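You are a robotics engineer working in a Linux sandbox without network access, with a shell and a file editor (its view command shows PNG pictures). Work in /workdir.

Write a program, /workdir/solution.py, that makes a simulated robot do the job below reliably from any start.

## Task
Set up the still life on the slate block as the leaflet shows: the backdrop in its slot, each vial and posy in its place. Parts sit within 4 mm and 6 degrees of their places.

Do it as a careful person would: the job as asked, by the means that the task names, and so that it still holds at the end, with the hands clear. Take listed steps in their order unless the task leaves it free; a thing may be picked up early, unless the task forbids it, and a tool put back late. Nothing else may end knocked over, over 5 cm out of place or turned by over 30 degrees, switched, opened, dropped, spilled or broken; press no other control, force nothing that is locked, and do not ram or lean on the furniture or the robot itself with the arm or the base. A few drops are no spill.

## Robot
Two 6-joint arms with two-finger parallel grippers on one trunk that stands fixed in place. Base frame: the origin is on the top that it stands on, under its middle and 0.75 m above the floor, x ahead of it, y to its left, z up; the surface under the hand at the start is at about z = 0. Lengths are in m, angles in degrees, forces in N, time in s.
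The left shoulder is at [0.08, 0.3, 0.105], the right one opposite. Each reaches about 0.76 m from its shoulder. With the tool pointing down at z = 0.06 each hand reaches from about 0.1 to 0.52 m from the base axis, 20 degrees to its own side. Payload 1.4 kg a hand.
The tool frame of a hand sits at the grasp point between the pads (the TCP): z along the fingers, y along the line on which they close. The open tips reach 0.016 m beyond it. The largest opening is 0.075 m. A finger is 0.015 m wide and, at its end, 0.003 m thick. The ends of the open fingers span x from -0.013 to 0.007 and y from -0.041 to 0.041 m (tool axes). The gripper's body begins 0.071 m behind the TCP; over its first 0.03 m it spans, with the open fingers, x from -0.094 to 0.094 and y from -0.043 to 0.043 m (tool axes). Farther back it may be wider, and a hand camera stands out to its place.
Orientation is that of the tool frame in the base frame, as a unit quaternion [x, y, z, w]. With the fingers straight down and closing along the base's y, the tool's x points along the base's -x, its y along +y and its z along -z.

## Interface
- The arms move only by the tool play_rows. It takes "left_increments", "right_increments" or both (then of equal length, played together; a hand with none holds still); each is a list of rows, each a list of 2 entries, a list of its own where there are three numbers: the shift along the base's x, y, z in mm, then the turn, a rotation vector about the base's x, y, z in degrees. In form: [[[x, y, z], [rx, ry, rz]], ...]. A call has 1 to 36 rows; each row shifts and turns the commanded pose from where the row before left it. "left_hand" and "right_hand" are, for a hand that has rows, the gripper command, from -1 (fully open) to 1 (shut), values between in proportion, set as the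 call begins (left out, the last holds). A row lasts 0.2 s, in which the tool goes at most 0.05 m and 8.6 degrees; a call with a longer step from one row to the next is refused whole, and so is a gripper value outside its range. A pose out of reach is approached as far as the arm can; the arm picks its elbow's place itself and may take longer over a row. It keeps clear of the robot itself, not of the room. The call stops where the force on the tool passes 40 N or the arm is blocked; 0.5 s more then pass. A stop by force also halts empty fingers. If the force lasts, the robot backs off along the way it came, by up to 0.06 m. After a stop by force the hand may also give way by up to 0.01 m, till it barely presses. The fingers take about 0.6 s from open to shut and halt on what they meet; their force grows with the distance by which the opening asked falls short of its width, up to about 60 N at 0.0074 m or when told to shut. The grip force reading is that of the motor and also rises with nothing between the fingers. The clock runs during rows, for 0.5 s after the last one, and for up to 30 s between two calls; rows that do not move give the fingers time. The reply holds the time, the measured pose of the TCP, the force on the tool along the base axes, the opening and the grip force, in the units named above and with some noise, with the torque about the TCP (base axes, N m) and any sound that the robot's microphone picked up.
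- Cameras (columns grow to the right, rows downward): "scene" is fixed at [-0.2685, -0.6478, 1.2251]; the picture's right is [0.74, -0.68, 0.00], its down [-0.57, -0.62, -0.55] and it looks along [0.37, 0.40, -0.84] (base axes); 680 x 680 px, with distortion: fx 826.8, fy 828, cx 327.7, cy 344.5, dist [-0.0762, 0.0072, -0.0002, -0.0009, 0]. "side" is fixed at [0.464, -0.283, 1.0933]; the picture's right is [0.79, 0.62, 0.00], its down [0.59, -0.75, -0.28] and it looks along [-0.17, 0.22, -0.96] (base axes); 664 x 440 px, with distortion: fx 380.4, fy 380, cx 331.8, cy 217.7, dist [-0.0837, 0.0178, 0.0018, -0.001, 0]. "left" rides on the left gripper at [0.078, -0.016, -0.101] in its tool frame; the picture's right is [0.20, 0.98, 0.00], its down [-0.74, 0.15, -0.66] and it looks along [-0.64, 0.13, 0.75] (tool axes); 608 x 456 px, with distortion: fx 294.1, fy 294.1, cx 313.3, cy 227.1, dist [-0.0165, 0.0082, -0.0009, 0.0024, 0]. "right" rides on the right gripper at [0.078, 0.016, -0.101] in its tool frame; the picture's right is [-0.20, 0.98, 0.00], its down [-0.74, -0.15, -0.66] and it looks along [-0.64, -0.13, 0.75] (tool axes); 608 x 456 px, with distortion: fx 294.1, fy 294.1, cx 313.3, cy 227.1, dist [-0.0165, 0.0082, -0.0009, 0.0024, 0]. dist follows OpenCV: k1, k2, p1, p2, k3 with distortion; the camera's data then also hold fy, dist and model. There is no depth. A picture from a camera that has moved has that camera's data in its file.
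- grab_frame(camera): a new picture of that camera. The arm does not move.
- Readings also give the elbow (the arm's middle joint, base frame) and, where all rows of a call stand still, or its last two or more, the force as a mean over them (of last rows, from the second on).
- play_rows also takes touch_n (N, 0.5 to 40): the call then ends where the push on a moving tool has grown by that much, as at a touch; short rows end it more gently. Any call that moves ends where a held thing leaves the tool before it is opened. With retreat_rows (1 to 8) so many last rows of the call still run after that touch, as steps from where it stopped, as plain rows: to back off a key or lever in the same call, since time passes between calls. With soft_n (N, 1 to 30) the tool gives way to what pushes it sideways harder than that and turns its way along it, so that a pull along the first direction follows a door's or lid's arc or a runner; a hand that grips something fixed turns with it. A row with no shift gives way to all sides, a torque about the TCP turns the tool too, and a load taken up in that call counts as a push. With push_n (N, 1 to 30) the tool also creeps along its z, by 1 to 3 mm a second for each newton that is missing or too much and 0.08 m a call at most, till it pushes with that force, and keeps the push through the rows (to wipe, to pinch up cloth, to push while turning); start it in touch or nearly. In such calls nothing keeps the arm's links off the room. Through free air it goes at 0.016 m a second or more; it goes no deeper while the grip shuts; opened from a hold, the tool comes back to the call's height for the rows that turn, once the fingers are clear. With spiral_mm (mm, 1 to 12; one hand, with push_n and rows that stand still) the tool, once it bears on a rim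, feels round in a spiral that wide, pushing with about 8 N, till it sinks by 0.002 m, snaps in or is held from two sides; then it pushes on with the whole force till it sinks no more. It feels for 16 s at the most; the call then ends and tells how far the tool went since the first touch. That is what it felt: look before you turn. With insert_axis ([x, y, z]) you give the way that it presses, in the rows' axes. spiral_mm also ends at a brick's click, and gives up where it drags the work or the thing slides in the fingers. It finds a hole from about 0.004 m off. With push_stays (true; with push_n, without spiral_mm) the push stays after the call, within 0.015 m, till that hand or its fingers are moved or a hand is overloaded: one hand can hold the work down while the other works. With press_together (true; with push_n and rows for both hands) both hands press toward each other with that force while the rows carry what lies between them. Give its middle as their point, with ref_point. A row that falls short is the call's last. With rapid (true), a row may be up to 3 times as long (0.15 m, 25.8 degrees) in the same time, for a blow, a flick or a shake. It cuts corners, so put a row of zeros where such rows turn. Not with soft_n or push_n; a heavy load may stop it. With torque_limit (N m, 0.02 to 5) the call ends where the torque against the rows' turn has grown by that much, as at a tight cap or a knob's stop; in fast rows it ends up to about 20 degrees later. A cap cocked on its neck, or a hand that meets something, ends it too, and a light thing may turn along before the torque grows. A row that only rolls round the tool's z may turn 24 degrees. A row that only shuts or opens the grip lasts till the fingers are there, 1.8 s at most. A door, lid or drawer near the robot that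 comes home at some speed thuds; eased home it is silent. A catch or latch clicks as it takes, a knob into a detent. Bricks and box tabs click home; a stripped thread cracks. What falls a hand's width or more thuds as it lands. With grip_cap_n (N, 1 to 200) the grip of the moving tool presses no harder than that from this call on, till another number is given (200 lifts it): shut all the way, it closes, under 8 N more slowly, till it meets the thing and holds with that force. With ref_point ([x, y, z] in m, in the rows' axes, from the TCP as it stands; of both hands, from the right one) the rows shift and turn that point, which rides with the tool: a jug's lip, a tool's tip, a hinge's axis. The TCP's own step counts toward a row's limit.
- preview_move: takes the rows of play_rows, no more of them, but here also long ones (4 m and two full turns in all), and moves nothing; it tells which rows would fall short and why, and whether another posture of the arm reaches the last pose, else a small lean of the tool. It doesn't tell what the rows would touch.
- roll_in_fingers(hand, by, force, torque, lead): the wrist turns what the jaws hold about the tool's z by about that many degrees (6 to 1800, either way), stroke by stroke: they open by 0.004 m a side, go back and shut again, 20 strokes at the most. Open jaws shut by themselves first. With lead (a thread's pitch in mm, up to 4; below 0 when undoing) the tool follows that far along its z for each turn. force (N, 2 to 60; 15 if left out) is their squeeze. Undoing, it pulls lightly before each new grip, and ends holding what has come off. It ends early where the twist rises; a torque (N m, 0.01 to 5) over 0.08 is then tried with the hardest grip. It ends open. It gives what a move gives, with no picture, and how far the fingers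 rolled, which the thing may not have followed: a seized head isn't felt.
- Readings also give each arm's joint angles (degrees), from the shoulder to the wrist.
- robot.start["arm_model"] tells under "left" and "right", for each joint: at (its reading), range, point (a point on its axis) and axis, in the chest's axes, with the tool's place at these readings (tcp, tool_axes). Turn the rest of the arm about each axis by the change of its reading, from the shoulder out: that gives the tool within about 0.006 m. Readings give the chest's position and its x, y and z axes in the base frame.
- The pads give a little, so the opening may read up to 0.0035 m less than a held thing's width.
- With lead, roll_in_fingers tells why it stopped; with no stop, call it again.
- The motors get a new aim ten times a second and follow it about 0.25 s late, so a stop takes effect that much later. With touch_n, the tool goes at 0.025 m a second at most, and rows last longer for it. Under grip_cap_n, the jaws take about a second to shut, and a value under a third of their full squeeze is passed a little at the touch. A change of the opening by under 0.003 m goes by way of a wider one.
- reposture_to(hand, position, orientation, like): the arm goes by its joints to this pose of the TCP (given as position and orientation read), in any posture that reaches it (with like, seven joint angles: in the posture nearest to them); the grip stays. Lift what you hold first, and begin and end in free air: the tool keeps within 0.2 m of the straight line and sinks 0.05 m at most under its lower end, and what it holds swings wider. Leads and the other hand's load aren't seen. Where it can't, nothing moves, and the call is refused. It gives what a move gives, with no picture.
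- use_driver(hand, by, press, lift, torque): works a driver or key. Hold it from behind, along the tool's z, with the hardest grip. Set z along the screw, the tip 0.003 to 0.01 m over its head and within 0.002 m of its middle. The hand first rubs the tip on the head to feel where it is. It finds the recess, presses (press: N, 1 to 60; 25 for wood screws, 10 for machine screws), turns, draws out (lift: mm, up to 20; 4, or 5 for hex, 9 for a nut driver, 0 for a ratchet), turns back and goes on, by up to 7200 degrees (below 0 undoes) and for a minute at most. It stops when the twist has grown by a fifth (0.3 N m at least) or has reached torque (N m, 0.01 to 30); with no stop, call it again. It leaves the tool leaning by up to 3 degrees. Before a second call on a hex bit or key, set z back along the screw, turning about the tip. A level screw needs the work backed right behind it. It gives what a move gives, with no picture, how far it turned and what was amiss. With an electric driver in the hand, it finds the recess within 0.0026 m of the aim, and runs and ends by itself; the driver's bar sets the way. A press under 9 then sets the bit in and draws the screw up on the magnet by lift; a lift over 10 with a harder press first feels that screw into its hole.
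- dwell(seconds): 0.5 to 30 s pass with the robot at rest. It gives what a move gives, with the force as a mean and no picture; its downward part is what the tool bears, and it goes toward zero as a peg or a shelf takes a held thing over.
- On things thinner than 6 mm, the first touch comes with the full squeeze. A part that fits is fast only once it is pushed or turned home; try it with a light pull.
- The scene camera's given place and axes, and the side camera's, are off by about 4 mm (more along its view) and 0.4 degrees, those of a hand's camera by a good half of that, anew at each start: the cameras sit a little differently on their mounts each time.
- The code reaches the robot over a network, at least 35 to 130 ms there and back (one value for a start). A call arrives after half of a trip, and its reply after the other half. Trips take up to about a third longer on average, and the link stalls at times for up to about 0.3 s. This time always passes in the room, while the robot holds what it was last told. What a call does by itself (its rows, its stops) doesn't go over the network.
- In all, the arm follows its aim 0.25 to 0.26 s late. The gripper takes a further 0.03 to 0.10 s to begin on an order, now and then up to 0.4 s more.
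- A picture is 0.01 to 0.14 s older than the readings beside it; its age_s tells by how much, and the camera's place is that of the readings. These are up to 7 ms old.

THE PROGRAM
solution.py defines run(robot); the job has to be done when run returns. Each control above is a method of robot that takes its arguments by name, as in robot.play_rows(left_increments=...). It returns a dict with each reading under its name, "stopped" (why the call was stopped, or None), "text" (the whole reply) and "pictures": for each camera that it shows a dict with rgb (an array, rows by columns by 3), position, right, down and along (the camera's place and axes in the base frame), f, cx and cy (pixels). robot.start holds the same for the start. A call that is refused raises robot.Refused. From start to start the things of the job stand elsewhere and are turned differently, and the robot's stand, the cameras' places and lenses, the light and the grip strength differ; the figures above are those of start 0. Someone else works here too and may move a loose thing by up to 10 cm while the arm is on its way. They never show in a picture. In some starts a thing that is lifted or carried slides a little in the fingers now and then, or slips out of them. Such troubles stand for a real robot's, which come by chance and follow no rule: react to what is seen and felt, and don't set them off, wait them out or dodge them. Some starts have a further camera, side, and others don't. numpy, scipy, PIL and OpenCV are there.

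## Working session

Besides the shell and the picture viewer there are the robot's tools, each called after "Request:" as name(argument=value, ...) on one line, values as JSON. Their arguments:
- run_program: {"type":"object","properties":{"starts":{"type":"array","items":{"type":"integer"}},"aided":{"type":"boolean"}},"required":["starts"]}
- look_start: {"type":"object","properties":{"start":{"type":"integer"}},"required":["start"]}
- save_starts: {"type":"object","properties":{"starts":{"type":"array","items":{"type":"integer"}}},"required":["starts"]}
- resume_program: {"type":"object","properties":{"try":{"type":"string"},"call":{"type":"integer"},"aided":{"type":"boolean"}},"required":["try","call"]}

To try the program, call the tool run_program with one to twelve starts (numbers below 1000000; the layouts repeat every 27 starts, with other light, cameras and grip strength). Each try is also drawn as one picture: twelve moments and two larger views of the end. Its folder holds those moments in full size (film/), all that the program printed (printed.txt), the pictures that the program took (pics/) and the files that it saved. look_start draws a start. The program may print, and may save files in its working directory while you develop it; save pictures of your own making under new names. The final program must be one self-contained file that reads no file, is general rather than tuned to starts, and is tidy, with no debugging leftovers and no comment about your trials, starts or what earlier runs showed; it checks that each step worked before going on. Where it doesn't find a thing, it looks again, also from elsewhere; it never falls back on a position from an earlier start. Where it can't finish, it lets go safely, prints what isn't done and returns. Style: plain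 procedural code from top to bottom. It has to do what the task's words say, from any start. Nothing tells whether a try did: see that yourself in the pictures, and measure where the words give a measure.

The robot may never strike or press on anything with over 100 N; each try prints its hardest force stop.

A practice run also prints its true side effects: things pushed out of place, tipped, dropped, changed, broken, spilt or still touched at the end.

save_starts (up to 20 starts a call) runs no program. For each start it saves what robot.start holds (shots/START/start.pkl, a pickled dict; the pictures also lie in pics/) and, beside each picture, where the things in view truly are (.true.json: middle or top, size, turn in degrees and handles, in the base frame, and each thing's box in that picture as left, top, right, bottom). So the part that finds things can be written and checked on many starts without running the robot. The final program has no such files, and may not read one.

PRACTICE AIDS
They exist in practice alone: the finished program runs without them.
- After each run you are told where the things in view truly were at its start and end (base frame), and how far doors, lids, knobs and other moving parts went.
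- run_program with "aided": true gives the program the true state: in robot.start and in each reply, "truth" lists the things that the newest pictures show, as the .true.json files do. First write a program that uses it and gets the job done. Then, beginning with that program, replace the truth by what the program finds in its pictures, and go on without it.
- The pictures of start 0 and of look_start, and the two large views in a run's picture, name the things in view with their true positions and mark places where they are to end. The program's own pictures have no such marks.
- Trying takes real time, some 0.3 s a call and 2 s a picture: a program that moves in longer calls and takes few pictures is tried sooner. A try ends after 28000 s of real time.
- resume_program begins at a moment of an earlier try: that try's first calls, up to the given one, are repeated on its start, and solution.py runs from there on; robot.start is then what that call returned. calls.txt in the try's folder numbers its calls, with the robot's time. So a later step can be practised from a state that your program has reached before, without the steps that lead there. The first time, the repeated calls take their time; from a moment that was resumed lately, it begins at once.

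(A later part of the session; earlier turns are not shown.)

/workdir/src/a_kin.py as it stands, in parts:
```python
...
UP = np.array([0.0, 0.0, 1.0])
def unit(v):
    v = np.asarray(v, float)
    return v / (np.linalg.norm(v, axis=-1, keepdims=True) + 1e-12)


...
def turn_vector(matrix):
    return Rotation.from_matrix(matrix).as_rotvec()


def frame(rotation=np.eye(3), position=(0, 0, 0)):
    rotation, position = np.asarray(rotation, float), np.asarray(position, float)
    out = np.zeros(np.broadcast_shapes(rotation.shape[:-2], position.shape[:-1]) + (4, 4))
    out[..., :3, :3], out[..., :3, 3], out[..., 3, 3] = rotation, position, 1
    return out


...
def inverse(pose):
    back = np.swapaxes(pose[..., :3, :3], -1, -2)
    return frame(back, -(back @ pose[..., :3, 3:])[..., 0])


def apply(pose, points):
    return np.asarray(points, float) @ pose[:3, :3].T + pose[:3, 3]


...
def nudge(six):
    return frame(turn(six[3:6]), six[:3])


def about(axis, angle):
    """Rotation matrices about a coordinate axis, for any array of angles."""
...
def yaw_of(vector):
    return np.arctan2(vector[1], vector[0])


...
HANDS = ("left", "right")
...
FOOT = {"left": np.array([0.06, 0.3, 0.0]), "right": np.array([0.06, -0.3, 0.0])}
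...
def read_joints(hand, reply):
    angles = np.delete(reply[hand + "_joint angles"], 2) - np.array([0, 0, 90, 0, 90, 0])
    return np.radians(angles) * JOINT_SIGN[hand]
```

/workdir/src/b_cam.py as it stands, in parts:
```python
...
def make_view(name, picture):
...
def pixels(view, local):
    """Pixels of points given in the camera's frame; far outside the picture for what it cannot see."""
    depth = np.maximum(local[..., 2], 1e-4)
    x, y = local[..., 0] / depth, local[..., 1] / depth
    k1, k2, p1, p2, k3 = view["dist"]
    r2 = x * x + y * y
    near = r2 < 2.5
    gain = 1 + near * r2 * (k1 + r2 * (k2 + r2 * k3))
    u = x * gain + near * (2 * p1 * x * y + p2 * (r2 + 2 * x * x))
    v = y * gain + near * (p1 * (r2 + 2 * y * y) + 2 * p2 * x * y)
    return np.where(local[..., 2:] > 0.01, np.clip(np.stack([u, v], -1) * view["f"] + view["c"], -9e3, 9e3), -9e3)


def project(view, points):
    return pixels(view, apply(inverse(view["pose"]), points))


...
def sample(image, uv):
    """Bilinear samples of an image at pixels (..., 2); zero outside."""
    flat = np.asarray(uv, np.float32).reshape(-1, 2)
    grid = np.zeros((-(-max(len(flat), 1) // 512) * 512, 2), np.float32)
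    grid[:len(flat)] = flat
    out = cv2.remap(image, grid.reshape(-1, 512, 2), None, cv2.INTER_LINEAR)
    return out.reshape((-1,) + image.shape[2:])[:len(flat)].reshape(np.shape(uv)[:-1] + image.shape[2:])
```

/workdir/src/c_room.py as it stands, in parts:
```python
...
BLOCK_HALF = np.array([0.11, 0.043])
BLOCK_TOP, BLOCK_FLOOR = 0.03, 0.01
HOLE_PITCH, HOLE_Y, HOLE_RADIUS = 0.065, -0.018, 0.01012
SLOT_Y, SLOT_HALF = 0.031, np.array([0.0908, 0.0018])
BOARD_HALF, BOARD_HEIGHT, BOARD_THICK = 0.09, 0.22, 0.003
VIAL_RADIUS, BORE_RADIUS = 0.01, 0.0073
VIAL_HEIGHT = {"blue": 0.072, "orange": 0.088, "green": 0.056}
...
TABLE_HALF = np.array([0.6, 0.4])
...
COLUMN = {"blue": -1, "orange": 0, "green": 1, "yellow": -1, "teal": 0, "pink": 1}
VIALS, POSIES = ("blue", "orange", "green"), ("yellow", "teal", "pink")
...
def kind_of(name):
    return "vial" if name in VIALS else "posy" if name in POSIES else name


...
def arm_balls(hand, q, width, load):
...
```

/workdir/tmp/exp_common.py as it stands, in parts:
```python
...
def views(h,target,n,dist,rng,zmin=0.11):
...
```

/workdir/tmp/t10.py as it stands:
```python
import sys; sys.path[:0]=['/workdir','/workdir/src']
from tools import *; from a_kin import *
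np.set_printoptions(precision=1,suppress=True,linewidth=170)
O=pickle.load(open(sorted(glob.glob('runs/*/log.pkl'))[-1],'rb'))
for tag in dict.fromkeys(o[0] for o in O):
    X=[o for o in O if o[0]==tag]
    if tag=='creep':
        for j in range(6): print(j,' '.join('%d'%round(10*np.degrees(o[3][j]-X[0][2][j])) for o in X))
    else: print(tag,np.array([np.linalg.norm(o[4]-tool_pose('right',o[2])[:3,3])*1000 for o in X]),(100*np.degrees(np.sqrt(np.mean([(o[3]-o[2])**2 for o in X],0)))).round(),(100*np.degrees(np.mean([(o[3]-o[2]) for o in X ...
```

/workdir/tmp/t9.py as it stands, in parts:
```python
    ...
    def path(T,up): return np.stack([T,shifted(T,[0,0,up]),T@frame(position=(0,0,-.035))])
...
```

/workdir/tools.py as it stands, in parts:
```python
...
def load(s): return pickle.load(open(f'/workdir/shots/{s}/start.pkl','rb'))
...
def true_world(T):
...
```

```bash
cd /workdir; python3 tmp/t10.py
```

```text
fast [3.3 1.1 0.7 1.6 1.5] [10. 38. 21. 25. 20. 12.] [  3.  36. -20.  21. -18.   6.]
slow [0.9 0.9 0.6 0.4 1.7] [ 7. 21. 24. 31. 18.  8.] [  0.  20. -22.  30. -17.   5.]
int0 [6.6 7.8 3.  4.4] [23. 67. 59. 56. 34. 36.] [-10.  10. -28.  22. -11.  -9.]
int1 [4.1 0.9 0.9 2.3] [ 4. 17. 32.  7. 25. 22.] [-2.  7.  2.  2. -4.  6.]
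int2 [3.4 1.5 1.  1.1] [ 5. 13. 25.  8. 25. 10.] [ 3. 10. 12. -0. -4.  8.]
int3 [2.8 1.6 0.6 1.2] [ 1. 13. 26.  8. 12. 10.] [ 0. 10. -8. -0. -4.  8.]
int4 [2.9 1.7 0.5 1.1] [ 7. 13. 26.  8. 10. 15.] [ 5. 10. -8. -0. -9. 11.]
int5 [3.1 1.2 0.4 1.3] [ 5.  9. 26.  7. 16. 11.] [ 3.  7. -8. -3.  9.  8.]
int6 [3.1 0.9 0.4 1.3] [ 5.  9. 26.  7. 16. 12.] [-2.  7. -8. -3.  9.  1.]
pulse0 [1.3 2.5 4.6 0.8] [ 8. 11. 38. 18. 27. 15.] [-5. -7. -9. 15. -1. -2.]
pulse1 [1.7 2.1 4.  0.4] [ 7.  9. 34. 14. 26. 11.] [-2. -5. -7. 12. -3.  0.]
pulse2 [1.  1.4 3.5 0.7] [ 6. 11. 33. 11. 14.  8.] [  0.  -7. -12.  10.  -3.   3.]
pulse3 [1.3 0.6 3.4 0.5] [ 4.  8. 30. 11.  9.  8.] [  3.   3. -17.  10.  -1.   3.]
pulse4 [1.1 0.7 3.4 0.5] [ 3.  8. 30. 11.  9.  8.] [ -2.   3. -17.  10.  -1.   3.]
pulse5 [1.5 0.7 3.1 0.6] [ 6. 14. 26. 11.  9.  8.] [  0.  -7. -17.  10.  -3.   3.]
x [3.9] [50. 90. 60. 20. 10. 70.] [ 50.  90. -60.  20. -10.  70.]
0 4 4 4 4 6 6 6 8 10 14 12 14 16 16 20 20 22 24 27 27 27 28 28 28 27 28 26 24 24 24 24 22 21 19 17 16 12 12 10 8 6 5 4 3
1 8 8 7 8 7 8 8 8 8 8 8 8 8 9 9 13 14 14 19 21 23 23 23 23 23 23 23 23 23 23 23 23 22 22 22 22 22 19 19 14 14 14 14 12
2 -4 -4 -4 -4 -4 -4 -4 -4 -6 -8 -8 -8 -9 -9 -11 -13 -16 -16 -23 -23 -23 -24 -24 -24 -24 -24 -24 -24 -24 -24 -24 -24 -23 -23 -18 -18 -18 -18 -18 -13 -13 -13 -13 -11
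3 1 1 1 1 1 2 6 6 6 12 12 14 14 16 16 18 20 20 26 27 28 30 30 30 30 30 30 30 29 29 29 28 22 22 18 18 18 18 16 14 12 12 12 8
4 -2 -2 -2 -2 -2 -2 1 1 1 3 6 8 9 11 11 16 16 16 18 18 23 24 24 24 24 24 24 23 23 23 23 21 19 19 18 18 16 14 14 9 9 9 6 4
5 6 5 5 5 7 7 7 7 11 12 14 15 15 17 22 22 22 24 27 27 27 28 27 27 27 27 27 27 27 25 24 20 20 20 20 17 17 14 12 11 10 7 6 4
```

```bash
cd /workdir
cat > tmp/t11.py <<'EOF'
import sys; sys.path[:0]=['/workdir','/workdir/src']
from tools import *; from c_room import *
C={}
for s in range(40):
    if s==22: continue
    d=load(s); W=true_world(s)
    for cam in('scene','side'):
        v=make_view(cam,d['pictures'][cam]); hsv=cv2.cvtColor(cv2.GaussianBlur(v['rgb'].astype(np.float32)/255,(0,0),0.7),cv2.COLOR_RGB2HSV)
        for n,key,p in [(n,n,(0,0,VIAL_HEIGHT[n]*.35)) for n in VIALS]+[(n,n,(0,0,.175)) for n in POSIES]+[('pink','stem',(0,0,.06)),('rest','rest',(0,.035,.014)),('block','block',(0.03,.005,.03)),('board','board',(0,0,.12)),('block','table',(0,.09,0)),('leaflet','leaf',(0.07,-.023,.1325))]:
            if n not in W: continue
            u=project(v,apply(W[n],p)).round().astype(int)
            if u.min()<6 or u[0]>hsv.shape[1]-7 or u[1]>hsv.shape[0]-7: continue
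            w=hsv[u[1]-5:u[1]+6,u[0]-5:u[0]+6].reshape(-1,3)
            if key in('block','board','table','leaf'):
                x=np.median(w,0)
                if x[2]<.35: continue
            else:
                x=np.median(w[np.argsort(-w[:,1])[:20]],0)
                if x[1]<.42: continue
            C.setdefault(key,[]).append(x)
for k,x in C.items(): print(k,len(x),*[np.percentile(np.array(x)[:,i]*(1,100,100)[i],[0,5,20,50,80,95,100]).round().astype(int) for i in range(3)])
EOF
python3 tmp/t11.py
```

```text
blue 43 [220 221 222 223 224 226 227] [42 44 52 59 66 69 75] [26 34 39 43 48 53 62]
orange 76 [19 19 20 21 22 28 30] [43 63 68 77 84 88 90] [36 41 47 54 60 66 85]
green 59 [ 34  91 101 108 112 116 118] [43 44 46 54 62 65 67] [23 26 30 34 37 46 53]
yellow 65 [34 37 39 40 42 44 45] [46 68 74 79 83 86 88] [29 37 45 56 63 74 82]
teal 64 [ 35 163 168 170 173 178 182] [43 51 55 58 61 64 68] [16 22 29 38 45 52 56]
pink 65 [ 25 341 345 346 348 349 352] [50 58 65 68 71 74 77] [29 39 49 60 72 83 91]
stem 62 [32 34 36 37 39 41 42] [45 48 51 55 58 61 63] [36 38 50 58 69 75 80]
rest 64 [28 29 30 31 32 34 34] [43 44 49 54 62 64 67] [29 32 40 58 73 86 90]
board 76 [  4  19  28  35  47 219 356] [ 0  1  5  9 15 20 30] [ 45  56  69  80  87 100 100]
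table 75 [ 23  32  36  41  46  60 308] [ 0  6 14 21 26 28 30] [ 36  48  75  86  98 100 100]
leaf 64 [ 19  28  33  36  44  57 164] [ 3  5  9 13 17 20 23] [ 36  64  77  88  93  99 100]
block 77 [  8  15  24  46 211 343 356] [ 1  1  3  5  8 13 18] [37 45 54 61 69 78 98]
```

```bash
cd /workdir; cat > src/d_see.py <<'EOF'
from c_room import *
# ---------------------------------------------------------------- what the pictures show

RANDOM = np.random.default_rng(0)

# Colour classes as (hue, half range, least saturation), and contrasts as weights on log red, green and blue.
HUES = {"blue": (221, 20, 0.3), "green": (108, 28, 0.33), "orange": (19, 8, 0.55), "teal": (172, 20, 0.35),
        "pink": (346, 13, 0.42), "yellow": (42, 9, 0.66), "straw": (36, 12, 0.44), "wood": (31, 7, 0.44)}
CONTRASTS = {"dark": (-1, -1, -1), "light": (1.4, 1.4, 1.4), "pale": (-8, 0, 8), "warm": (3.3, 0, -3.3),
             "paper": (-1, 0, 5), "bluer": (-3.3, 0, 3.3), "greener": (-6, 6, 0), "redder": (5, -5, 0),
             "any": (0, 0, 0)}
GLASS = {"blue": "bluer", "green": "greener", "orange": "redder"}
FINGER_HULL = 0.001 * np.array([(3, 0, 16), (-3, 0, 16), (3, 3, 16), (-3, 3, 16), (4, 0, -60), (4, 24, -42),
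                                (4, 24, -85), (-60, 0, -40), (-92, 0, -50), (-92, 24, -85)])


def smooth(view):
    if "smooth" not in view:
        view["smooth"] = cv2.GaussianBlur(view["rgb"].astype(np.float32), (0, 0), 0.7)
    return view["smooth"]


def feature(rgb, key):
    """A colour class (0 to 1) or a contrast (about 1 across a clear edge) of colours (n, m, 3)."""
    if key in CONTRASTS:
        return np.log(rgb + 12) @ np.array(CONTRASTS[key], np.float32)
    hue, spread, least = HUES[key]
    hsv = cv2.cvtColor(rgb.astype(np.float32) / 255, cv2.COLOR_RGB2HSV)
    return (np.clip((spread - abs((hsv[..., 0] - hue + 180) % 360 - 180)) / 4 + 0.5, 0, 1)
            * np.clip((hsv[..., 1] - least) / 0.12 + 0.5, 0, 1) * np.clip(hsv[..., 2] / 0.08 - 1, 0, 1))


def feature_map(view, key):
    if key not in view:
        view[key] = feature(smooth(view), key)
    return view[key]


def corners(x, y, z):
    return np.array([(a, b, c) for a in x for b in y for c in z], float)


def mask_robot(view, joints, widths):
    """Marks the pixels that the robot does not cover."""
    hidden = np.zeros(view["rgb"].shape[:2], np.uint8)
    balls = [np.c_[np.linspace(a, b, count), np.full(count, radius)] for a, b, radius, count in (
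        ((0, 0, 0.02), (0, 0, 0.06), 0.05, 2), ((-0.01, 0, 0.11), (-0.161, 0, 0.544), 0.018, 30),
        ((-0.161, 0, 0.544), (-0.161, 0, 0.7), 0.02, 8), ((-0.113, -0.025, 0.669), (-0.113, 0.025, 0.669), 0.05, 2))]
    for hand in HANDS:
        if hand == view["name"]:
            half = widths[hand] / 2
            finger = FINGER_HULL + [0, half, 0]
            for hull in (finger, finger * [1, -1, 1], corners((-0.09, 0.004), (-0.043, 0.043), (-0.1, -0.066)),
                         corners((-0.02, 0.004), (-half, 0.04 - half), (-0.07, -0.058))):
                outline = pixels(view, apply(inverse(view["mount"]), hull)).astype(np.int32)
                cv2.fillConvexPoly(hidden, cv2.convexHull(outline), 1)
        else:
            centres, radii, _, points = arm_balls(hand, joints[hand][None], widths[hand], np.zeros((0, 4)))
            balls += [np.c_[centres[0], radii], np.c_[np.linspace(points[1][0], points[2][0], 9), np.full(9, 0.042)],
                      [np.r_[FOOT[hand] + [0, 0, 0.05], 0.05]]]
    balls = np.vstack(balls)
    local = apply(inverse(view["pose"]), balls[:, :3])
    for uv, point, radius in zip(pixels(view, local), local, balls[:, 3]):
        if point[2] > 0.5 * np.linalg.norm(point):
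            size = view["f"][0] * (radius + 0.006) * np.linalg.norm(point) / point[2] ** 2
            cv2.circle(hidden, (int(uv[0]), int(uv[1])), int(size), 1, -1)
    hidden[[0, -1]], hidden[:, [0, -1]] = 1, 1
    view["free"] = 1 - cv2.dilate(hidden, np.ones((5, 5), np.uint8))


# An outline is a list of strokes: points, outward normals, tangents, how deep the inside is, and its feature.

def stroke(a, b, normal, count, key, depth=1.0):
    share = (np.arange(count)[:, None] + 0.5) / count
    return (np.array(a) * (1 - share) + np.array(b) * share, np.tile(np.array(normal, float), (count, 1)),
            np.tile(unit(np.subtract(b, a)), (count, 1)), depth, key)


def ring(centre, radius, count, key):
    angle = np.arange(count) * 2 * np.pi / count
    normal = np.c_[np.cos(angle), np.sin(angle), 0 * angle]
    return centre + radius * normal, normal, np.cross(UP, normal), radius, key


def rectangle(centre, u, v, counts, key):
    centre, u, v = np.array(centre), np.array(u), np.array(v)
    return [stroke(centre + s * b - a, centre + s * b + a, s * unit(b), count, key, np.linalg.norm(b))
            for a, b, count in ((u, v, counts[0]), (v, u, counts[1])) for s in (-1, 1)]


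def flanks(radius, low, high, count, key):
    """Both sides of a round thing that is seen from along -y."""
    return [stroke((s * radius, 0, low), (s * radius, 0, high), (s, 0, 0), count, key, radius) for s in (-1, 1)]


def cap(z, way, key, half=0.003, count=1, y=0.0):
    return stroke((-half, y, z), (half, y, z), (0, 0, way), count, key)


def hole_rings(count):
    return [ring(np.array([k * HOLE_PITCH, HOLE_Y, BLOCK_TOP]), HOLE_RADIUS, count, "dark") for k in (-1, 0, 1)]


def rough_outline(name):
    kind = kind_of(name)
    if kind == "vial":
        return flanks(0.009, 0.003, VIAL_HEIGHT[name] - 0.006, 4, name) + [
            cap(-0.002, -1, name), cap(VIAL_HEIGHT[name], 1, name)]
    if kind == "posy":
        return flanks(0.017, 0.15, 0.195, 4, name) + flanks(0.005, 0.0, 0.12, 6, "straw") + [
            cap(0, -1, "straw"), cap(0.2, 1, name, 0.008, 2)]
    if kind == "block":
        return (rectangle((0, 0, BLOCK_TOP), (BLOCK_HALF[0], 0, 0), (0, BLOCK_HALF[1], 0), (5, 2), "pale") + hole_rings(4)
                + rectangle((0, SLOT_Y, BLOCK_TOP), (SLOT_HALF[0], 0, 0), (0, SLOT_HALF[1], 0), (5, 1), "dark")[:1])
    if kind == "board":
        return rectangle((0, 0, BOARD_HEIGHT / 2), (BOARD_HALF, 0, 0), (0, 0, BOARD_HEIGHT / 2), (6, 6), "pale")[1:] + [
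            stroke((s * 0.05, 0, 0), (s * 0.09, 0, 0), (0, 0, -1), 1, "pale") for s in (-1, 1)] + [
            stroke((-0.04, s * 0.032, 0.003), (0.04, s * 0.032, 0.003), (0, s * 0.8, -0.6), 3, "wood") for s in (-1, 1)]
    if kind == "leaflet":
        return rectangle((0, -0.023, 0.1325), (0.21, 0, 0), (0, 0.0735, 0.1325), (8, 6), "paper")
    if kind == "table":
        return rectangle((0, 0, 0), (TABLE_HALF[0] - 0.008, 0, 0), (0, TABLE_HALF[1] - 0.008, 0), (18, 10), "light")
    return rectangle((0, 0, 0.012), (0.013, 0, 0), (0, 0.1, 0), (1, 6), "wood")


def facing(poses, eye):
    """The turn about a round thing's own axis that has it seen from along -y."""
    local = np.einsum("...ij,...i->...j", poses[..., :3, :3], eye - poses[..., :3, 3])
    return about(2, np.arctan2(local[..., 0], -local[..., 1]))


def fine_outline(name, pose, eye):
    local = apply(inverse(pose), eye)
    strokes = []
    if name == "block":
        strokes = hole_rings(24) + rectangle((0, SLOT_Y, BLOCK_TOP), (SLOT_HALF[0], 0, 0), (0, SLOT_HALF[1], 0), (24, 2), "dark")
        for points, normal, tangent, depth, _ in rectangle(
                (0, 0, BLOCK_TOP), (BLOCK_HALF[0], 0, 0), (0, BLOCK_HALF[1], 0), (24, 12), ""):
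            side_seen = unit(local - points.mean(0)) @ normal[0]
            if side_seen < -0.01:
                strokes.append((points, normal, tangent, depth, "dark"))
            elif side_seen > 0.5 * np.linalg.norm(local):
                strokes += [(points, normal, tangent, depth, "any"), (points * [1, 1, 0], 0 * normal - UP, tangent, depth, "dark")]
        return strokes
    if name == "board":
        near = np.array([0, np.sign(local[1]) * BOARD_THICK / 2, 0])
        for points, normal, tangent, depth, key in rectangle(
                (0, 0, BOARD_HEIGHT / 2), (BOARD_HALF, 0, 0), (0, 0, BOARD_HEIGHT / 2), (40, 40), "any"):
            rim_seen = unit(local - points.mean(0)) @ normal[0]
            if rim_seen > 0:
                strokes.append((points - near, normal, tangent, depth, key))
            if rim_seen < 0 or rim_seen > 3.5 * np.linalg.norm(local - points.mean(0)):
                strokes.append((points + near, normal, tangent, depth, key))
        return strokes
    if name in VIALS:
        top = np.array([0, 0, VIAL_HEIGHT[name]])
        steep = unit(local - top)[2]
        if steep > 0.2:
            strokes += [ring(top, BORE_RADIUS, 24, "dark"), ring(top, VIAL_RADIUS, 24, "light")]
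        round_parts = [(VIAL_RADIUS, 0.004, top[2] - 0.004, 16, GLASS[name])]
        points, normal, tangent, depth, key = ring(np.zeros(3), VIAL_RADIUS, 24, GLASS[name])
        front = normal[:, 1] * np.sign(local[2]) < -0.45
        strokes.append((points[front], normal[front] - UP, tangent[front], depth, key))
    else:
        round_parts = [(0.005, 0.018, 0.09, 20, "warm"), (0.0058, 0.007, 0.014, 3, "warm"), (0.0058, 0.094, 0.115, 8, "warm")]
        steep = unit(local)[2]
        strokes.append(cap(0, -1, "warm", 0.003, 5, -0.004 * np.sign(steep)))
    away = np.hypot(local[0], local[1])
    for radius, low, high, count, key in round_parts:
        if away > 3 * radius:
            strokes += [(points * [np.sqrt(1 - (radius / away) ** 2), 1, 1] - [0, radius ** 2 / away, 0], *rest)
                        for points, *rest in flanks(radius, low, high, count, key)]
    spin = facing(pose, eye).T
    return [(points @ spin, normal @ spin, tangent @ spin, depth, key) for points, normal, tangent, depth, key in strokes]


def match(views, name, poses, gap):
    """How well each pose's outline parts the thing's colour from its surroundings, and how much of it is in view."""
    strokes = rough_outline(name)
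    count = sum(len(s[0]) for s in strokes)
    total, seen = np.zeros(len(poses)), np.zeros(len(poses))
    for view in views:
        rotation = poses[:, :3, :3]
        if name in COLUMN:
            rotation = rotation @ facing(poses, view["pose"][:3, 3])
        rotation = (np.swapaxes(rotation, 1, 2) @ view["pose"][:3, :3]).astype(np.float32)
        origin = apply(inverse(view["pose"]), poses[:, None, :3, 3]).astype(np.float32)
        for points, normal, _, depth, key in strokes:
            probes = np.vstack([points - normal * min(gap, depth), points + normal * gap]).astype(np.float32)
            uv = pixels(view, probes @ rotation + origin).reshape(len(poses), 2, -1, 2)
            value, free = sample(feature_map(view, key), uv), sample(view["free"], uv)
            free = free[:, 0] * free[:, 1]
            total += (np.clip(value[:, 0] - value[:, 1], -0.5, 1) * free).sum(1)
            seen += free.sum(1)
    return total / (seen + 0.6 * count), seen / count


def nudges(six):
    return frame(Rotation.from_rotvec(six[:, 3:]).as_matrix(), six[:, :3])


def search(views, name, poses, spread, hinge=np.eye(4), gap=0.012):
    """The pose that matches best, starting from these and varying them about the hinge in ever finer steps."""
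    score = np.concatenate([match(views, name, poses[k:k + 20000], gap)[0] for k in range(0, len(poses), 20000)])
    spread = np.array(spread, float)
    for keep in (60, 20, 6, 2, 1):
        poses = poses[np.argsort(-score)[:keep]]
        steps = RANDOM.uniform(-1, 1, (max(60, 600 // len(poses)), 6)) * spread
        steps[0] = 0
        trials = poses[:, None] @ (hinge @ nudges(steps) @ inverse(hinge))
        gap, spread = max(0.7 * gap, 0.004), 0.55 * spread
        score = match(views, name, trials.reshape(-1, 4, 4), gap)[0].reshape(len(poses), -1)
        poses, score = trials[np.arange(len(poses)), score.argmax(1)], score.max(1)
    return poses[0], score[0]


def lying(pose, height, back, slope=0.0):
    """The frame of a long part that lies along a level pose's x, with its foot so far back."""
    return pose @ frame(about(1, np.pi / 2 - slope), (0, 0, height)) @ frame(position=(0, 0, -back))


def level_poses(places, yaws, z=0.0):
    places = np.c_[places[:, :2], np.full(len(places), z)]
    return frame(about(2, np.radians(yaws))[None], places[:, None]).reshape(-1, 4, 4)


def grid(x, y, step):
    return np.stack(np.meshgrid(np.arange(*x, step), np.arange(*y, step), [0.0]), -1).reshape(-1, 3)


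def on_table(table, points, margin=0.0):
    return (abs(apply(inverse(table), points)[..., :2]) < TABLE_HALF - margin).all(-1)


def coloured_places(views, key, table, z, count):
    """The spots at this height over the table that most look like the colour."""
    places = apply(table, grid((-0.59, 0.59), (-0.39, 0.39), 0.006)) + z * UP
    total, seen = 0.0, 0.5
    for view in views:
        uv = project(view, places)
        free = sample(view["free"], uv)
        total, seen = total + sample(feature_map(view, key), uv) * free, seen + free
    return places[np.argsort(-total / seen)[:count]]


def find_table(views):
    poses = level_poses(grid((0.0, 0.5), (-0.4, 0.4), 0.02), np.arange(-150, -29, 2.5))
    feet = np.einsum("nij,nki->nkj", poses[:, :2, :2], np.array([[0.06, 0.3], [0.06, -0.3], [0, 0]]) - poses[:, None, :2, 3])
    poses = poses[(abs(feet) < TABLE_HALF).all((1, 2))]
    return search(views, "table", poses, (0.015, 0.015, 0, 0, 0, 0.025), gap=0.025)


def find_anywhere(views, name, table):
    """The best match for a thing as it stands or lies anywhere on the table."""
    if name == "leaflet":
        poses = table @ level_poses(grid((-0.45, 0.45), (-0.1, 0.33), 0.02), np.arange(-30, 31, 5))
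        return search(views, name, poses, (0.015, 0.015, 0, 0, 0, 0.06), gap=0.025)
    if name == "block":
        places = apply(table, grid((-0.55, 0.55), (-0.35, 0.35), 0.012)) + BLOCK_TOP * UP
        view, uv = views[0], project(views[0], places)
        free = sample(view["free"], uv) > 0
        slate = (sample(feature_map(view, "pale"), uv) + 0.3 * sample(feature_map(view, "dark"), uv))[free]
        if not free.any():
            return np.eye(4), 0.0
        places = places[free][np.argsort(-slate)[:max(400, free.sum() // 4)]]
        return search(views, name, level_poses(places, np.arange(0, 360, 8)), (0.008, 0.008, 0, 0, 0, 0.08))
    if name == "board":
        places = coloured_places(views, "wood", table, 0.015, 700)
        places = np.unique(np.round((places[:, None] + grid((-0.03, 0.04), (-0.03, 0.04), 0.01)).reshape(-1, 3) / 0.012), axis=0)
        return search(views, name, level_poses(places * 0.012, np.arange(0, 180, 7.5), 0.006), (0.008, 0.008, 0, 0.01, 0, 0.08), gap=0.015)
    if name == "rest":
        poses = level_poses(coloured_places(views, "wood", table, 0.014, 600), np.arange(0, 180, 5))
        return search(views, name, poses, (0.005, 0.008, 0, 0, 0, 0.05))
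    if name in VIALS:
        poses = level_poses(coloured_places(views, name, table, VIAL_HEIGHT[name] / 2, 400), [0])
        return search(views, name, poses, (0.005, 0.005, 0, 0, 0, 0))
    poses = lying(level_poses(coloured_places(views, name, table, 0.022, 120), np.arange(0, 360, 3)), 0.02, 0.175)
    return search(views, name, poses, (0, 0.005, 0.008, 0.04, 0, 0), frame(position=(0, 0, 0.12)))


def in_sight(eye, points, blockers):
    """Which points no obstacle hides from the eye."""
    clear = np.ones(np.broadcast_shapes(np.shape(eye), np.shape(points))[:-1], bool)
    for rotation, centre, half, rounding, _ in blockers:
        start, way = (eye - centre) @ rotation, (points - eye) @ rotation + 1e-12
        a, b = (-half - rounding - start) / way, (half + rounding - start) / way
        enter, leave = np.minimum(a, b).max(-1), np.maximum(a, b).min(-1)
        clear &= (enter > leave) | (enter > 0.995) | (leave < 0)
    return clear


def trace(view, to_camera, strokes, reach):
    """For each point of an outline, the nearest fitting edge in the picture: its pixel, its normal, seen, found."""
    points, normal, tangent = (np.vstack([s[k] for s in strokes]) for k in range(3))
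    weights = np.vstack([np.tile(CONTRASTS[s[4]], (len(s[0]), 1)) for s in strokes])
    uv = pixels(view, apply(to_camera, points))
    along = unit(pixels(view, apply(to_camera, points + 1e-4 * tangent)) - uv)
    across = np.c_[-along[:, 1], along[:, 0]]
    across *= np.where(((pixels(view, apply(to_camera, points + 1e-4 * normal)) - uv) * across).sum(1) < 0, -1, 1)[:, None]
    steps = np.arange(-reach - 1.5, reach + 1.6, 0.5)
    line = uv[:, None] + across[:, None] * steps[:, None]
    rgb = sum(sample(smooth(view), line + k * along[:, None]) for k in (-1, 0, 1)) / 3
    slope = np.linalg.norm(rgb[:, 2:] - rgb[:, :-2], axis=2)
    before, here, after = slope[:, 1:-3], slope[:, 2:-2], slope[:, 3:-1]
    tone = np.einsum("nsc,nc->ns", np.log(rgb + 12), weights)
    contrast = np.minimum(tone[:, :-6] - tone[:, 6:] + ~weights.any(1)[:, None], 1)
    merit = ((here >= before) & (here > after) & (here > 5) & (contrast > 0.15)) * contrast * np.minimum(here / 14, 1)
    merit = merit * np.exp(-(steps[3:-3] / reach) ** 2)
    pick = (np.arange(len(uv)), merit.argmax(1))
    offset = steps[3:-3][pick[1]] + 0.25 * (before - after)[pick] / np.minimum((before - 2 * here + after)[pick], -1e-6)
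    seen = sample(view["free"], line).min(1) > 0
    return points, uv + across * offset[:, None], across, seen, seen & (merit[pick] > 0)


def fit(views, name, pose, sigma, hinge=np.eye(4), blockers=(), reaches=(5, 3, 2, 2), start=None):
    """Fits a thing's outline to the edges, within about sigma of the pose (shift and turn about the hinge)."""
    sigma = np.maximum(sigma, 1e-7)
    offset = inverse(hinge) @ inverse(pose) @ (pose if start is None else start) @ hinge
    x = np.r_[offset[:3, 3], turn_vector(offset[:3, :3])]
    ahead, behind = pose @ hinge, inverse(hinge)
    for reach in reaches:
        now, traced, visible = ahead @ nudge(x) @ behind, [], 0
        for view in views:
            eye, back = view["pose"][:3, 3], inverse(view["pose"])
            points, uv, across, seen, found = trace(view, back @ now, fine_outline(name, now, eye), reach)
            clear = in_sight(eye, apply(now, points), blockers)
            visible += (seen & clear).sum()
            traced.append((view, back @ ahead, apply(behind, points[found & clear]), uv[found & clear], across[found & clear]))

        def misses(six):
            return np.concatenate([((pixels(view, apply(to_camera @ nudge(six), points)) - uv) * across).sum(1)
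                                   for view, to_camera, points, uv, across in traced])

        slopes = np.array([(misses(x + step) - misses(x)) / 1e-6 for step in 1e-6 * np.eye(6)]).T
        for softness in (0.5, 0.35, 0.25, 0.25):
            miss = misses(x)
            weight = 1.5 / (1 + (miss / (softness * reach)) ** 2)
            information = slopes.T @ (slopes * weight[:, None])
            x = x - np.linalg.solve(information + np.diag(sigma ** -2), slopes.T @ (weight * miss) + x / sigma ** 2)
    hits = int((abs(misses(x)) < 0.9).sum())
    return {"pose": ahead @ nudge(x) @ behind, "offset": x, "hits": hits, "visible": int(visible),
            "share": hits / max(visible, 1), "information": information}
EOF
python3 - <<'EOF'
s=open('/workdir/src/b_cam.py').read()
s=s.replace('k1, k2, p1, p2, k3 = view["dist"]','k1, k2, p1, p2, k3 = view["dist"].tolist()\n    (fx, fy), (cx, cy) = view["f"].tolist(), view["c"].tolist()')
s=s.replace('''    depth = np.maximum(local[..., 2], 1e-4)
    x, y = local[..., 0] / depth, local[..., 1] / depth
''','''    depth = np.maximum(local[..., 2], 1e-6)
    x, y = np.clip(local[..., 0] / depth, -20, 20), np.clip(local[..., 1] / depth, -20, 20)
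''')
s=s.replace('''    r2 = x * x + y * y
    near = r2 < 2.5
    gain = 1 + near * r2 * (k1 + r2 * (k2 + r2 * k3))
    u = x * gain + near * (2 * p1 * x * y + p2 * (r2 + 2 * x * x))
    v = y * gain + near * (p1 * (r2 + 2 * y * y) + 2 * p2 * x * y)
    return np.where(local[..., 2:] > 0.01, np.clip(np.stack([u, v], -1) * view["f"] + view["c"], -9e3, 9e3), -9e3)
''','''    r2 = np.minimum(x * x + y * y, 2.5)
    gain = 1 + r2 * (k1 + r2 * (k2 + r2 * k3)) + 2 * (p1 * y + p2 * x)
    return np.stack([(x * gain + p2 * r2) * fx + cx, (y * gain + p1 * r2) * fy + cy], -1)
''')
open('/workdir/src/b_cam.py','w').write(s)
EOF
cat >> tools.py <<'EOF'
def perr(n,P,T):
    from a_kin import apply,inverse
    c=(0,0,.105) if n in('pink','teal','yellow') else (0,0,0)
    d=np.linalg.norm((apply(P,c)-apply(T,c))[:2])*1000
    if n in('blue','green','orange'): return d,0
    k=2 if n in('pink','teal','yellow') else 0
    x=P[:3,k]@T[:3,k]
    if n in('board','rest','holder'): x=abs(x)
    return d,np.degrees(np.arccos(np.clip(x,-1,1)))
EOF
cat > tmp/t12.py <<'EOF'
import sys,time; sys.path[:0]=['/workdir','/workdir/src']
from tools import *; from d_see import *
TB={}
for s in range(int(sys.argv[1]),40,2):
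    if s==22: continue
    d=load(s); W=true_world(s); J={h:read_joints(h,d) for h in HANDS}; V=[]
    for cam in('scene','side'):
        v=make_view(cam,d['pictures'][cam]); mask_robot(v,J,{h:.075 for h in HANDS}); V.append(v)
    t=time.time(); line='%2d'%s
    for vs in(V[:1],V):
        T,sc=find_table(vs); line+=' T(%.2f %.2f %d %.2f)'%(T[0,3],T[1,3],round(np.degrees(yaw_of(T[:3,0]))),sc)
    TB[s]={'table':T}
    for n in('leaflet','block','board','rest')+VIALS+POSIES:
        P,sc=find_anywhere(V if n!='block' else V[1:],n,T); TB[s][n]=P
        line+=' %s %s %d'%(n[:3],('%d/%d'%perr(n,P,W[n]) if n in W else '?'),sc*100)
    print(line,'%.1fs'%(time.time()-t),flush=True)
pickle.dump(TB,open(f'tmp/tables{sys.argv[1]}.pkl','wb'))
EOF
export OMP_NUM_THREADS=1; python3 tmp/t12.py 0 > tmp/o0.txt & OMP_NUM_THREADS=1 python3 tmp/t12.py 1 > tmp/o1.txt; wait; sort -n tmp/o0.txt tmp/o1.txt | head -28
```

```text
 0 T(0.36 -0.17 -91 0.34) T(0.34 -0.17 -90 0.46) lea 9/1 31 blo 1/0 45 boa 647/68 26 res 6/0 41 blu 22/0 33 ora 5/0 55 gre 5/0 41 yel 12/0 29 tea 11/3 32 pin 12/1 33 2.0s
 1 T(0.03 0.18 -48 0.17) T(0.30 -0.10 -45 0.43) lea 1/0 59 blo 6/1 54 boa 6/0 36 res 1/0 60 blu 3/0 45 ora 4/0 35 gre 8/0 41 yel 4/0 48 tea 5/1 42 pin 2/0 45 2.7s
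 2 T(0.33 -0.19 -44 0.47) T(0.33 -0.19 -45 0.43) lea 8/1 43 blo 5/0 61 boa 10/8 33 res 26/5 24 blu 24/0 27 ora 15/0 40 gre 10/0 23 yel 3/2 31 tea 7/0 41 pin 5/0 33 2.7s
 3 T(0.37 -0.16 -45 0.39) T(0.38 -0.17 -45 0.37) lea 5/0 58 blo 3/0 62 boa 7/0 44 res 2/0 33 blu 8/0 45 ora 6/0 47 gre 4/0 44 yel 7/0 48 tea 5/0 48 pin 4/0 59 2.5s
 4 T(0.44 -0.12 -43 0.21) T(0.37 -0.17 -45 0.31) lea 1/0 61 blo 7/0 58 boa 5/0 47 res 6/0 47 blu 8/0 28 ora 6/0 46 gre 7/0 44 yel 10/2 28 tea 7/0 44 pin 8/2 37 2.8s
 5 T(0.30 -0.15 -44 0.36) T(0.30 -0.16 -45 0.43) lea 14/0 57 blo 6/0 62 boa 10/0 51 res 7/0 61 blu 10/0 35 ora 5/0 47 gre 9/0 48 yel 7/2 44 tea 9/0 53 pin 8/0 68 2.5s
 6 T(0.39 -0.17 -45 0.43) T(0.38 -0.17 -46 0.37) lea 2/1 51 blo 5/0 47 boa 5/0 36 res 450/72 37 blu 1/0 22 ora 5/0 43 gre 4/0 42 yel 5/0 46 tea 7/0 30 pin 3/0 47 2.3s
 7 T(0.37 -0.17 -45 0.38) T(0.37 -0.18 -44 0.45) lea 6/0 72 blo 8/1 39 boa 4/0 48 res 11/0 36 blu 5/0 56 ora 13/0 51 gre 10/0 67 yel 98/86 22 tea 14/0 39 pin 12/2 39 2.2s
 8 T(0.35 -0.19 -90 0.24) T(0.35 -0.18 -90 0.38) lea ? 62 blo 1/0 62 boa 2/0 43 res 5/0 53 blu 2/0 38 ora 6/0 41 gre 3/0 40 yel 3/1 49 tea 3/1 49 pin 2/0 54 2.0s
 9 T(0.34 -0.18 -90 0.28) T(0.34 -0.17 -90 0.51) lea 6/0 53 blo 13/0 50 boa 3/1 38 res 6/6 22 blu 8/0 35 ora 4/0 39 gre 7/0 32 yel 24/1 34 tea 19/0 40 pin 16/0 46 2.3s
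10 T(0.34 -0.19 -90 0.41) T(0.34 -0.19 -90 0.48) lea 7/1 65 blo 4/0 58 boa 5/0 35 res 5/0 52 blu 7/0 46 ora 5/0 38 gre 5/0 52 yel 11/1 29 tea 25/1 32 pin 12/0 44 2.2s
11 T(0.35 -0.19 -90 0.41) T(0.35 -0.19 -90 0.54) lea ? 65 blo 3/0 56 boa 6/1 43 res 5/0 54 blu 7/0 31 ora 6/0 46 gre 7/0 58 yel 6/0 49 tea 6/0 47 pin 16/0 54 2.5s
12 T(-0.00 0.22 -48 0.20) T(0.38 -0.17 -45 0.43) lea 7/0 52 blo 1/0 45 boa 4/1 49 res 1/0 41 blu 11/0 34 ora 4/0 52 gre 4/0 43 yel 8/1 32 tea 23/0 36 pin 3/2 41 2.5s
13 T(0.31 -0.12 -89 0.30) T(0.30 -0.13 -90 0.30) lea 12/0 45 blo 1/0 62 boa 530/62 29 res 19/0 38 blu 17/0 36 ora 4/0 44 gre 16/0 32 yel 21/2 31 tea 13/5 34 pin 12/7 34 2.3s
14 T(0.34 -0.18 -89 0.34) T(0.34 -0.18 -89 0.46) lea 3/0 70 blo 3/0 57 boa 2/0 58 res 3/0 62 blu 2/0 36 ora 0/0 54 gre 8/0 41 yel 6/3 37 tea 8/0 42 pin 4/1 51 2.6s
15 T(0.35 0.01 -89 0.30) T(0.35 0.02 -90 0.44) lea 7/0 65 blo 4/0 62 boa 5/2 38 res 6/5 22 blu 5/0 42 ora 2/0 48 gre 5/0 54 yel 830/179 23 tea 899/179 23 pin 863/179 23 2.3s
16 T(0.24 -0.09 -90 0.37) T(0.24 -0.09 -90 0.42) lea 4/0 67 blo 3/0 61 boa 4/1 33 res 16/0 30 blu 2/0 42 ora 6/0 50 gre 6/0 59 yel 1/0 42 tea 13/0 33 pin 1/1 53 2.1s
17 T(0.36 -0.17 -43 0.15) T(0.37 -0.16 -45 0.40) lea 7/1 61 blo 11/2 46 boa 404/22 28 res 3/0 50 blu 6/0 36 ora 3/0 55 gre 3/0 52 yel 4/2 35 tea 2/1 49 pin 430/6 17 2.6s
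18 T(0.37 -0.09 -92 0.19) T(0.34 -0.09 -90 0.32) lea ? 54 blo 8/0 56 boa 2/1 32 res 4/0 51 blu 7/0 40 ora 9/0 46 gre 11/0 46 yel 5/3 26 tea 10/3 23 pin 14/3 31 2.1s
19 T(0.34 -0.09 -89 0.30) T(0.34 -0.08 -89 0.46) lea 4/0 72 blo 2/0 62 boa 0/0 40 res 4/0 38 blu 5/0 50 ora 3/0 40 gre 1/0 38 yel 1/0 45 tea 7/0 31 pin 1/0 43 2.3s
20 T(0.35 -0.16 -46 0.36) T(0.37 -0.17 -45 0.43) lea 6/0 61 blo 3/0 62 boa 3/3 36 res 5/0 44 blu 11/0 39 ora 10/0 41 gre 12/0 32 yel 6/0 29 tea 8/0 37 pin 5/0 39 2.3s
21 T(0.33 -0.20 -45 0.30) T(0.34 -0.21 -45 0.41) lea 7/0 70 blo 5/0 62 boa 3/1 53 res 2/0 47 blu 5/0 38 ora 4/0 49 gre 3/0 43 yel 5/2 40 tea 1/1 39 pin 4/1 45 2.1s
23 T(0.34 -0.18 -90 0.27) T(0.34 -0.18 -90 0.37) lea 4/0 55 blo 3/1 62 boa 4/1 49 res 10/0 31 blu 8/0 36 ora 1/0 57 gre 1/0 51 yel 14/1 35 tea 9/2 33 pin 12/0 41 2.3s
24 T(0.37 -0.16 -45 0.35) T(0.38 -0.16 -45 0.51) lea 8/0 61 blo 2/0 62 boa 9/1 33 res 6/0 47 blu 7/0 33 ora 2/0 33 gre 1/0 32 yel 6/1 45 tea 6/0 54 pin 6/0 67 2.1s
25 T(0.38 -0.17 -44 0.26) T(0.37 -0.18 -45 0.34) lea 9/0 53 blo 0/0 62 boa 1/1 33 res 10/0 48 blu 9/0 38 ora 567/0 21 gre 4/0 43 yel 2/2 40 tea 2/0 34 pin 3/0 44 2.8s
26 T(0.37 0.10 -89 0.21) T(0.35 0.12 -90 0.41) lea ? 43 blo 1/0 62 boa 6/0 31 res 13/0 39 blu 12/0 45 ora 11/0 31 gre 12/0 41 yel 3/1 29 tea 21/0 35 pin 2/1 34 1.9s
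27 T(0.34 -0.16 -89 0.39) T(0.34 -0.17 -90 0.49) lea 8/0 52 blo 4/0 53 boa 6/2 27 res 24/0 34 blu 16/0 34 ora 5/0 37 gre 6/0 41 yel 6/0 45 tea 7/0 51 pin 3/1 58 2.2s
28 T(0.32 -0.09 -46 0.20) T(0.30 -0.09 -45 0.42) lea 1/0 32 blo 8/0 55 boa 5/0 35 res 3/0 36 blu 8/0 59 ora 10/0 52 gre 8/0 49 yel 152/179 29 tea 1/1 44 pin 9/3 29 2.8s
```

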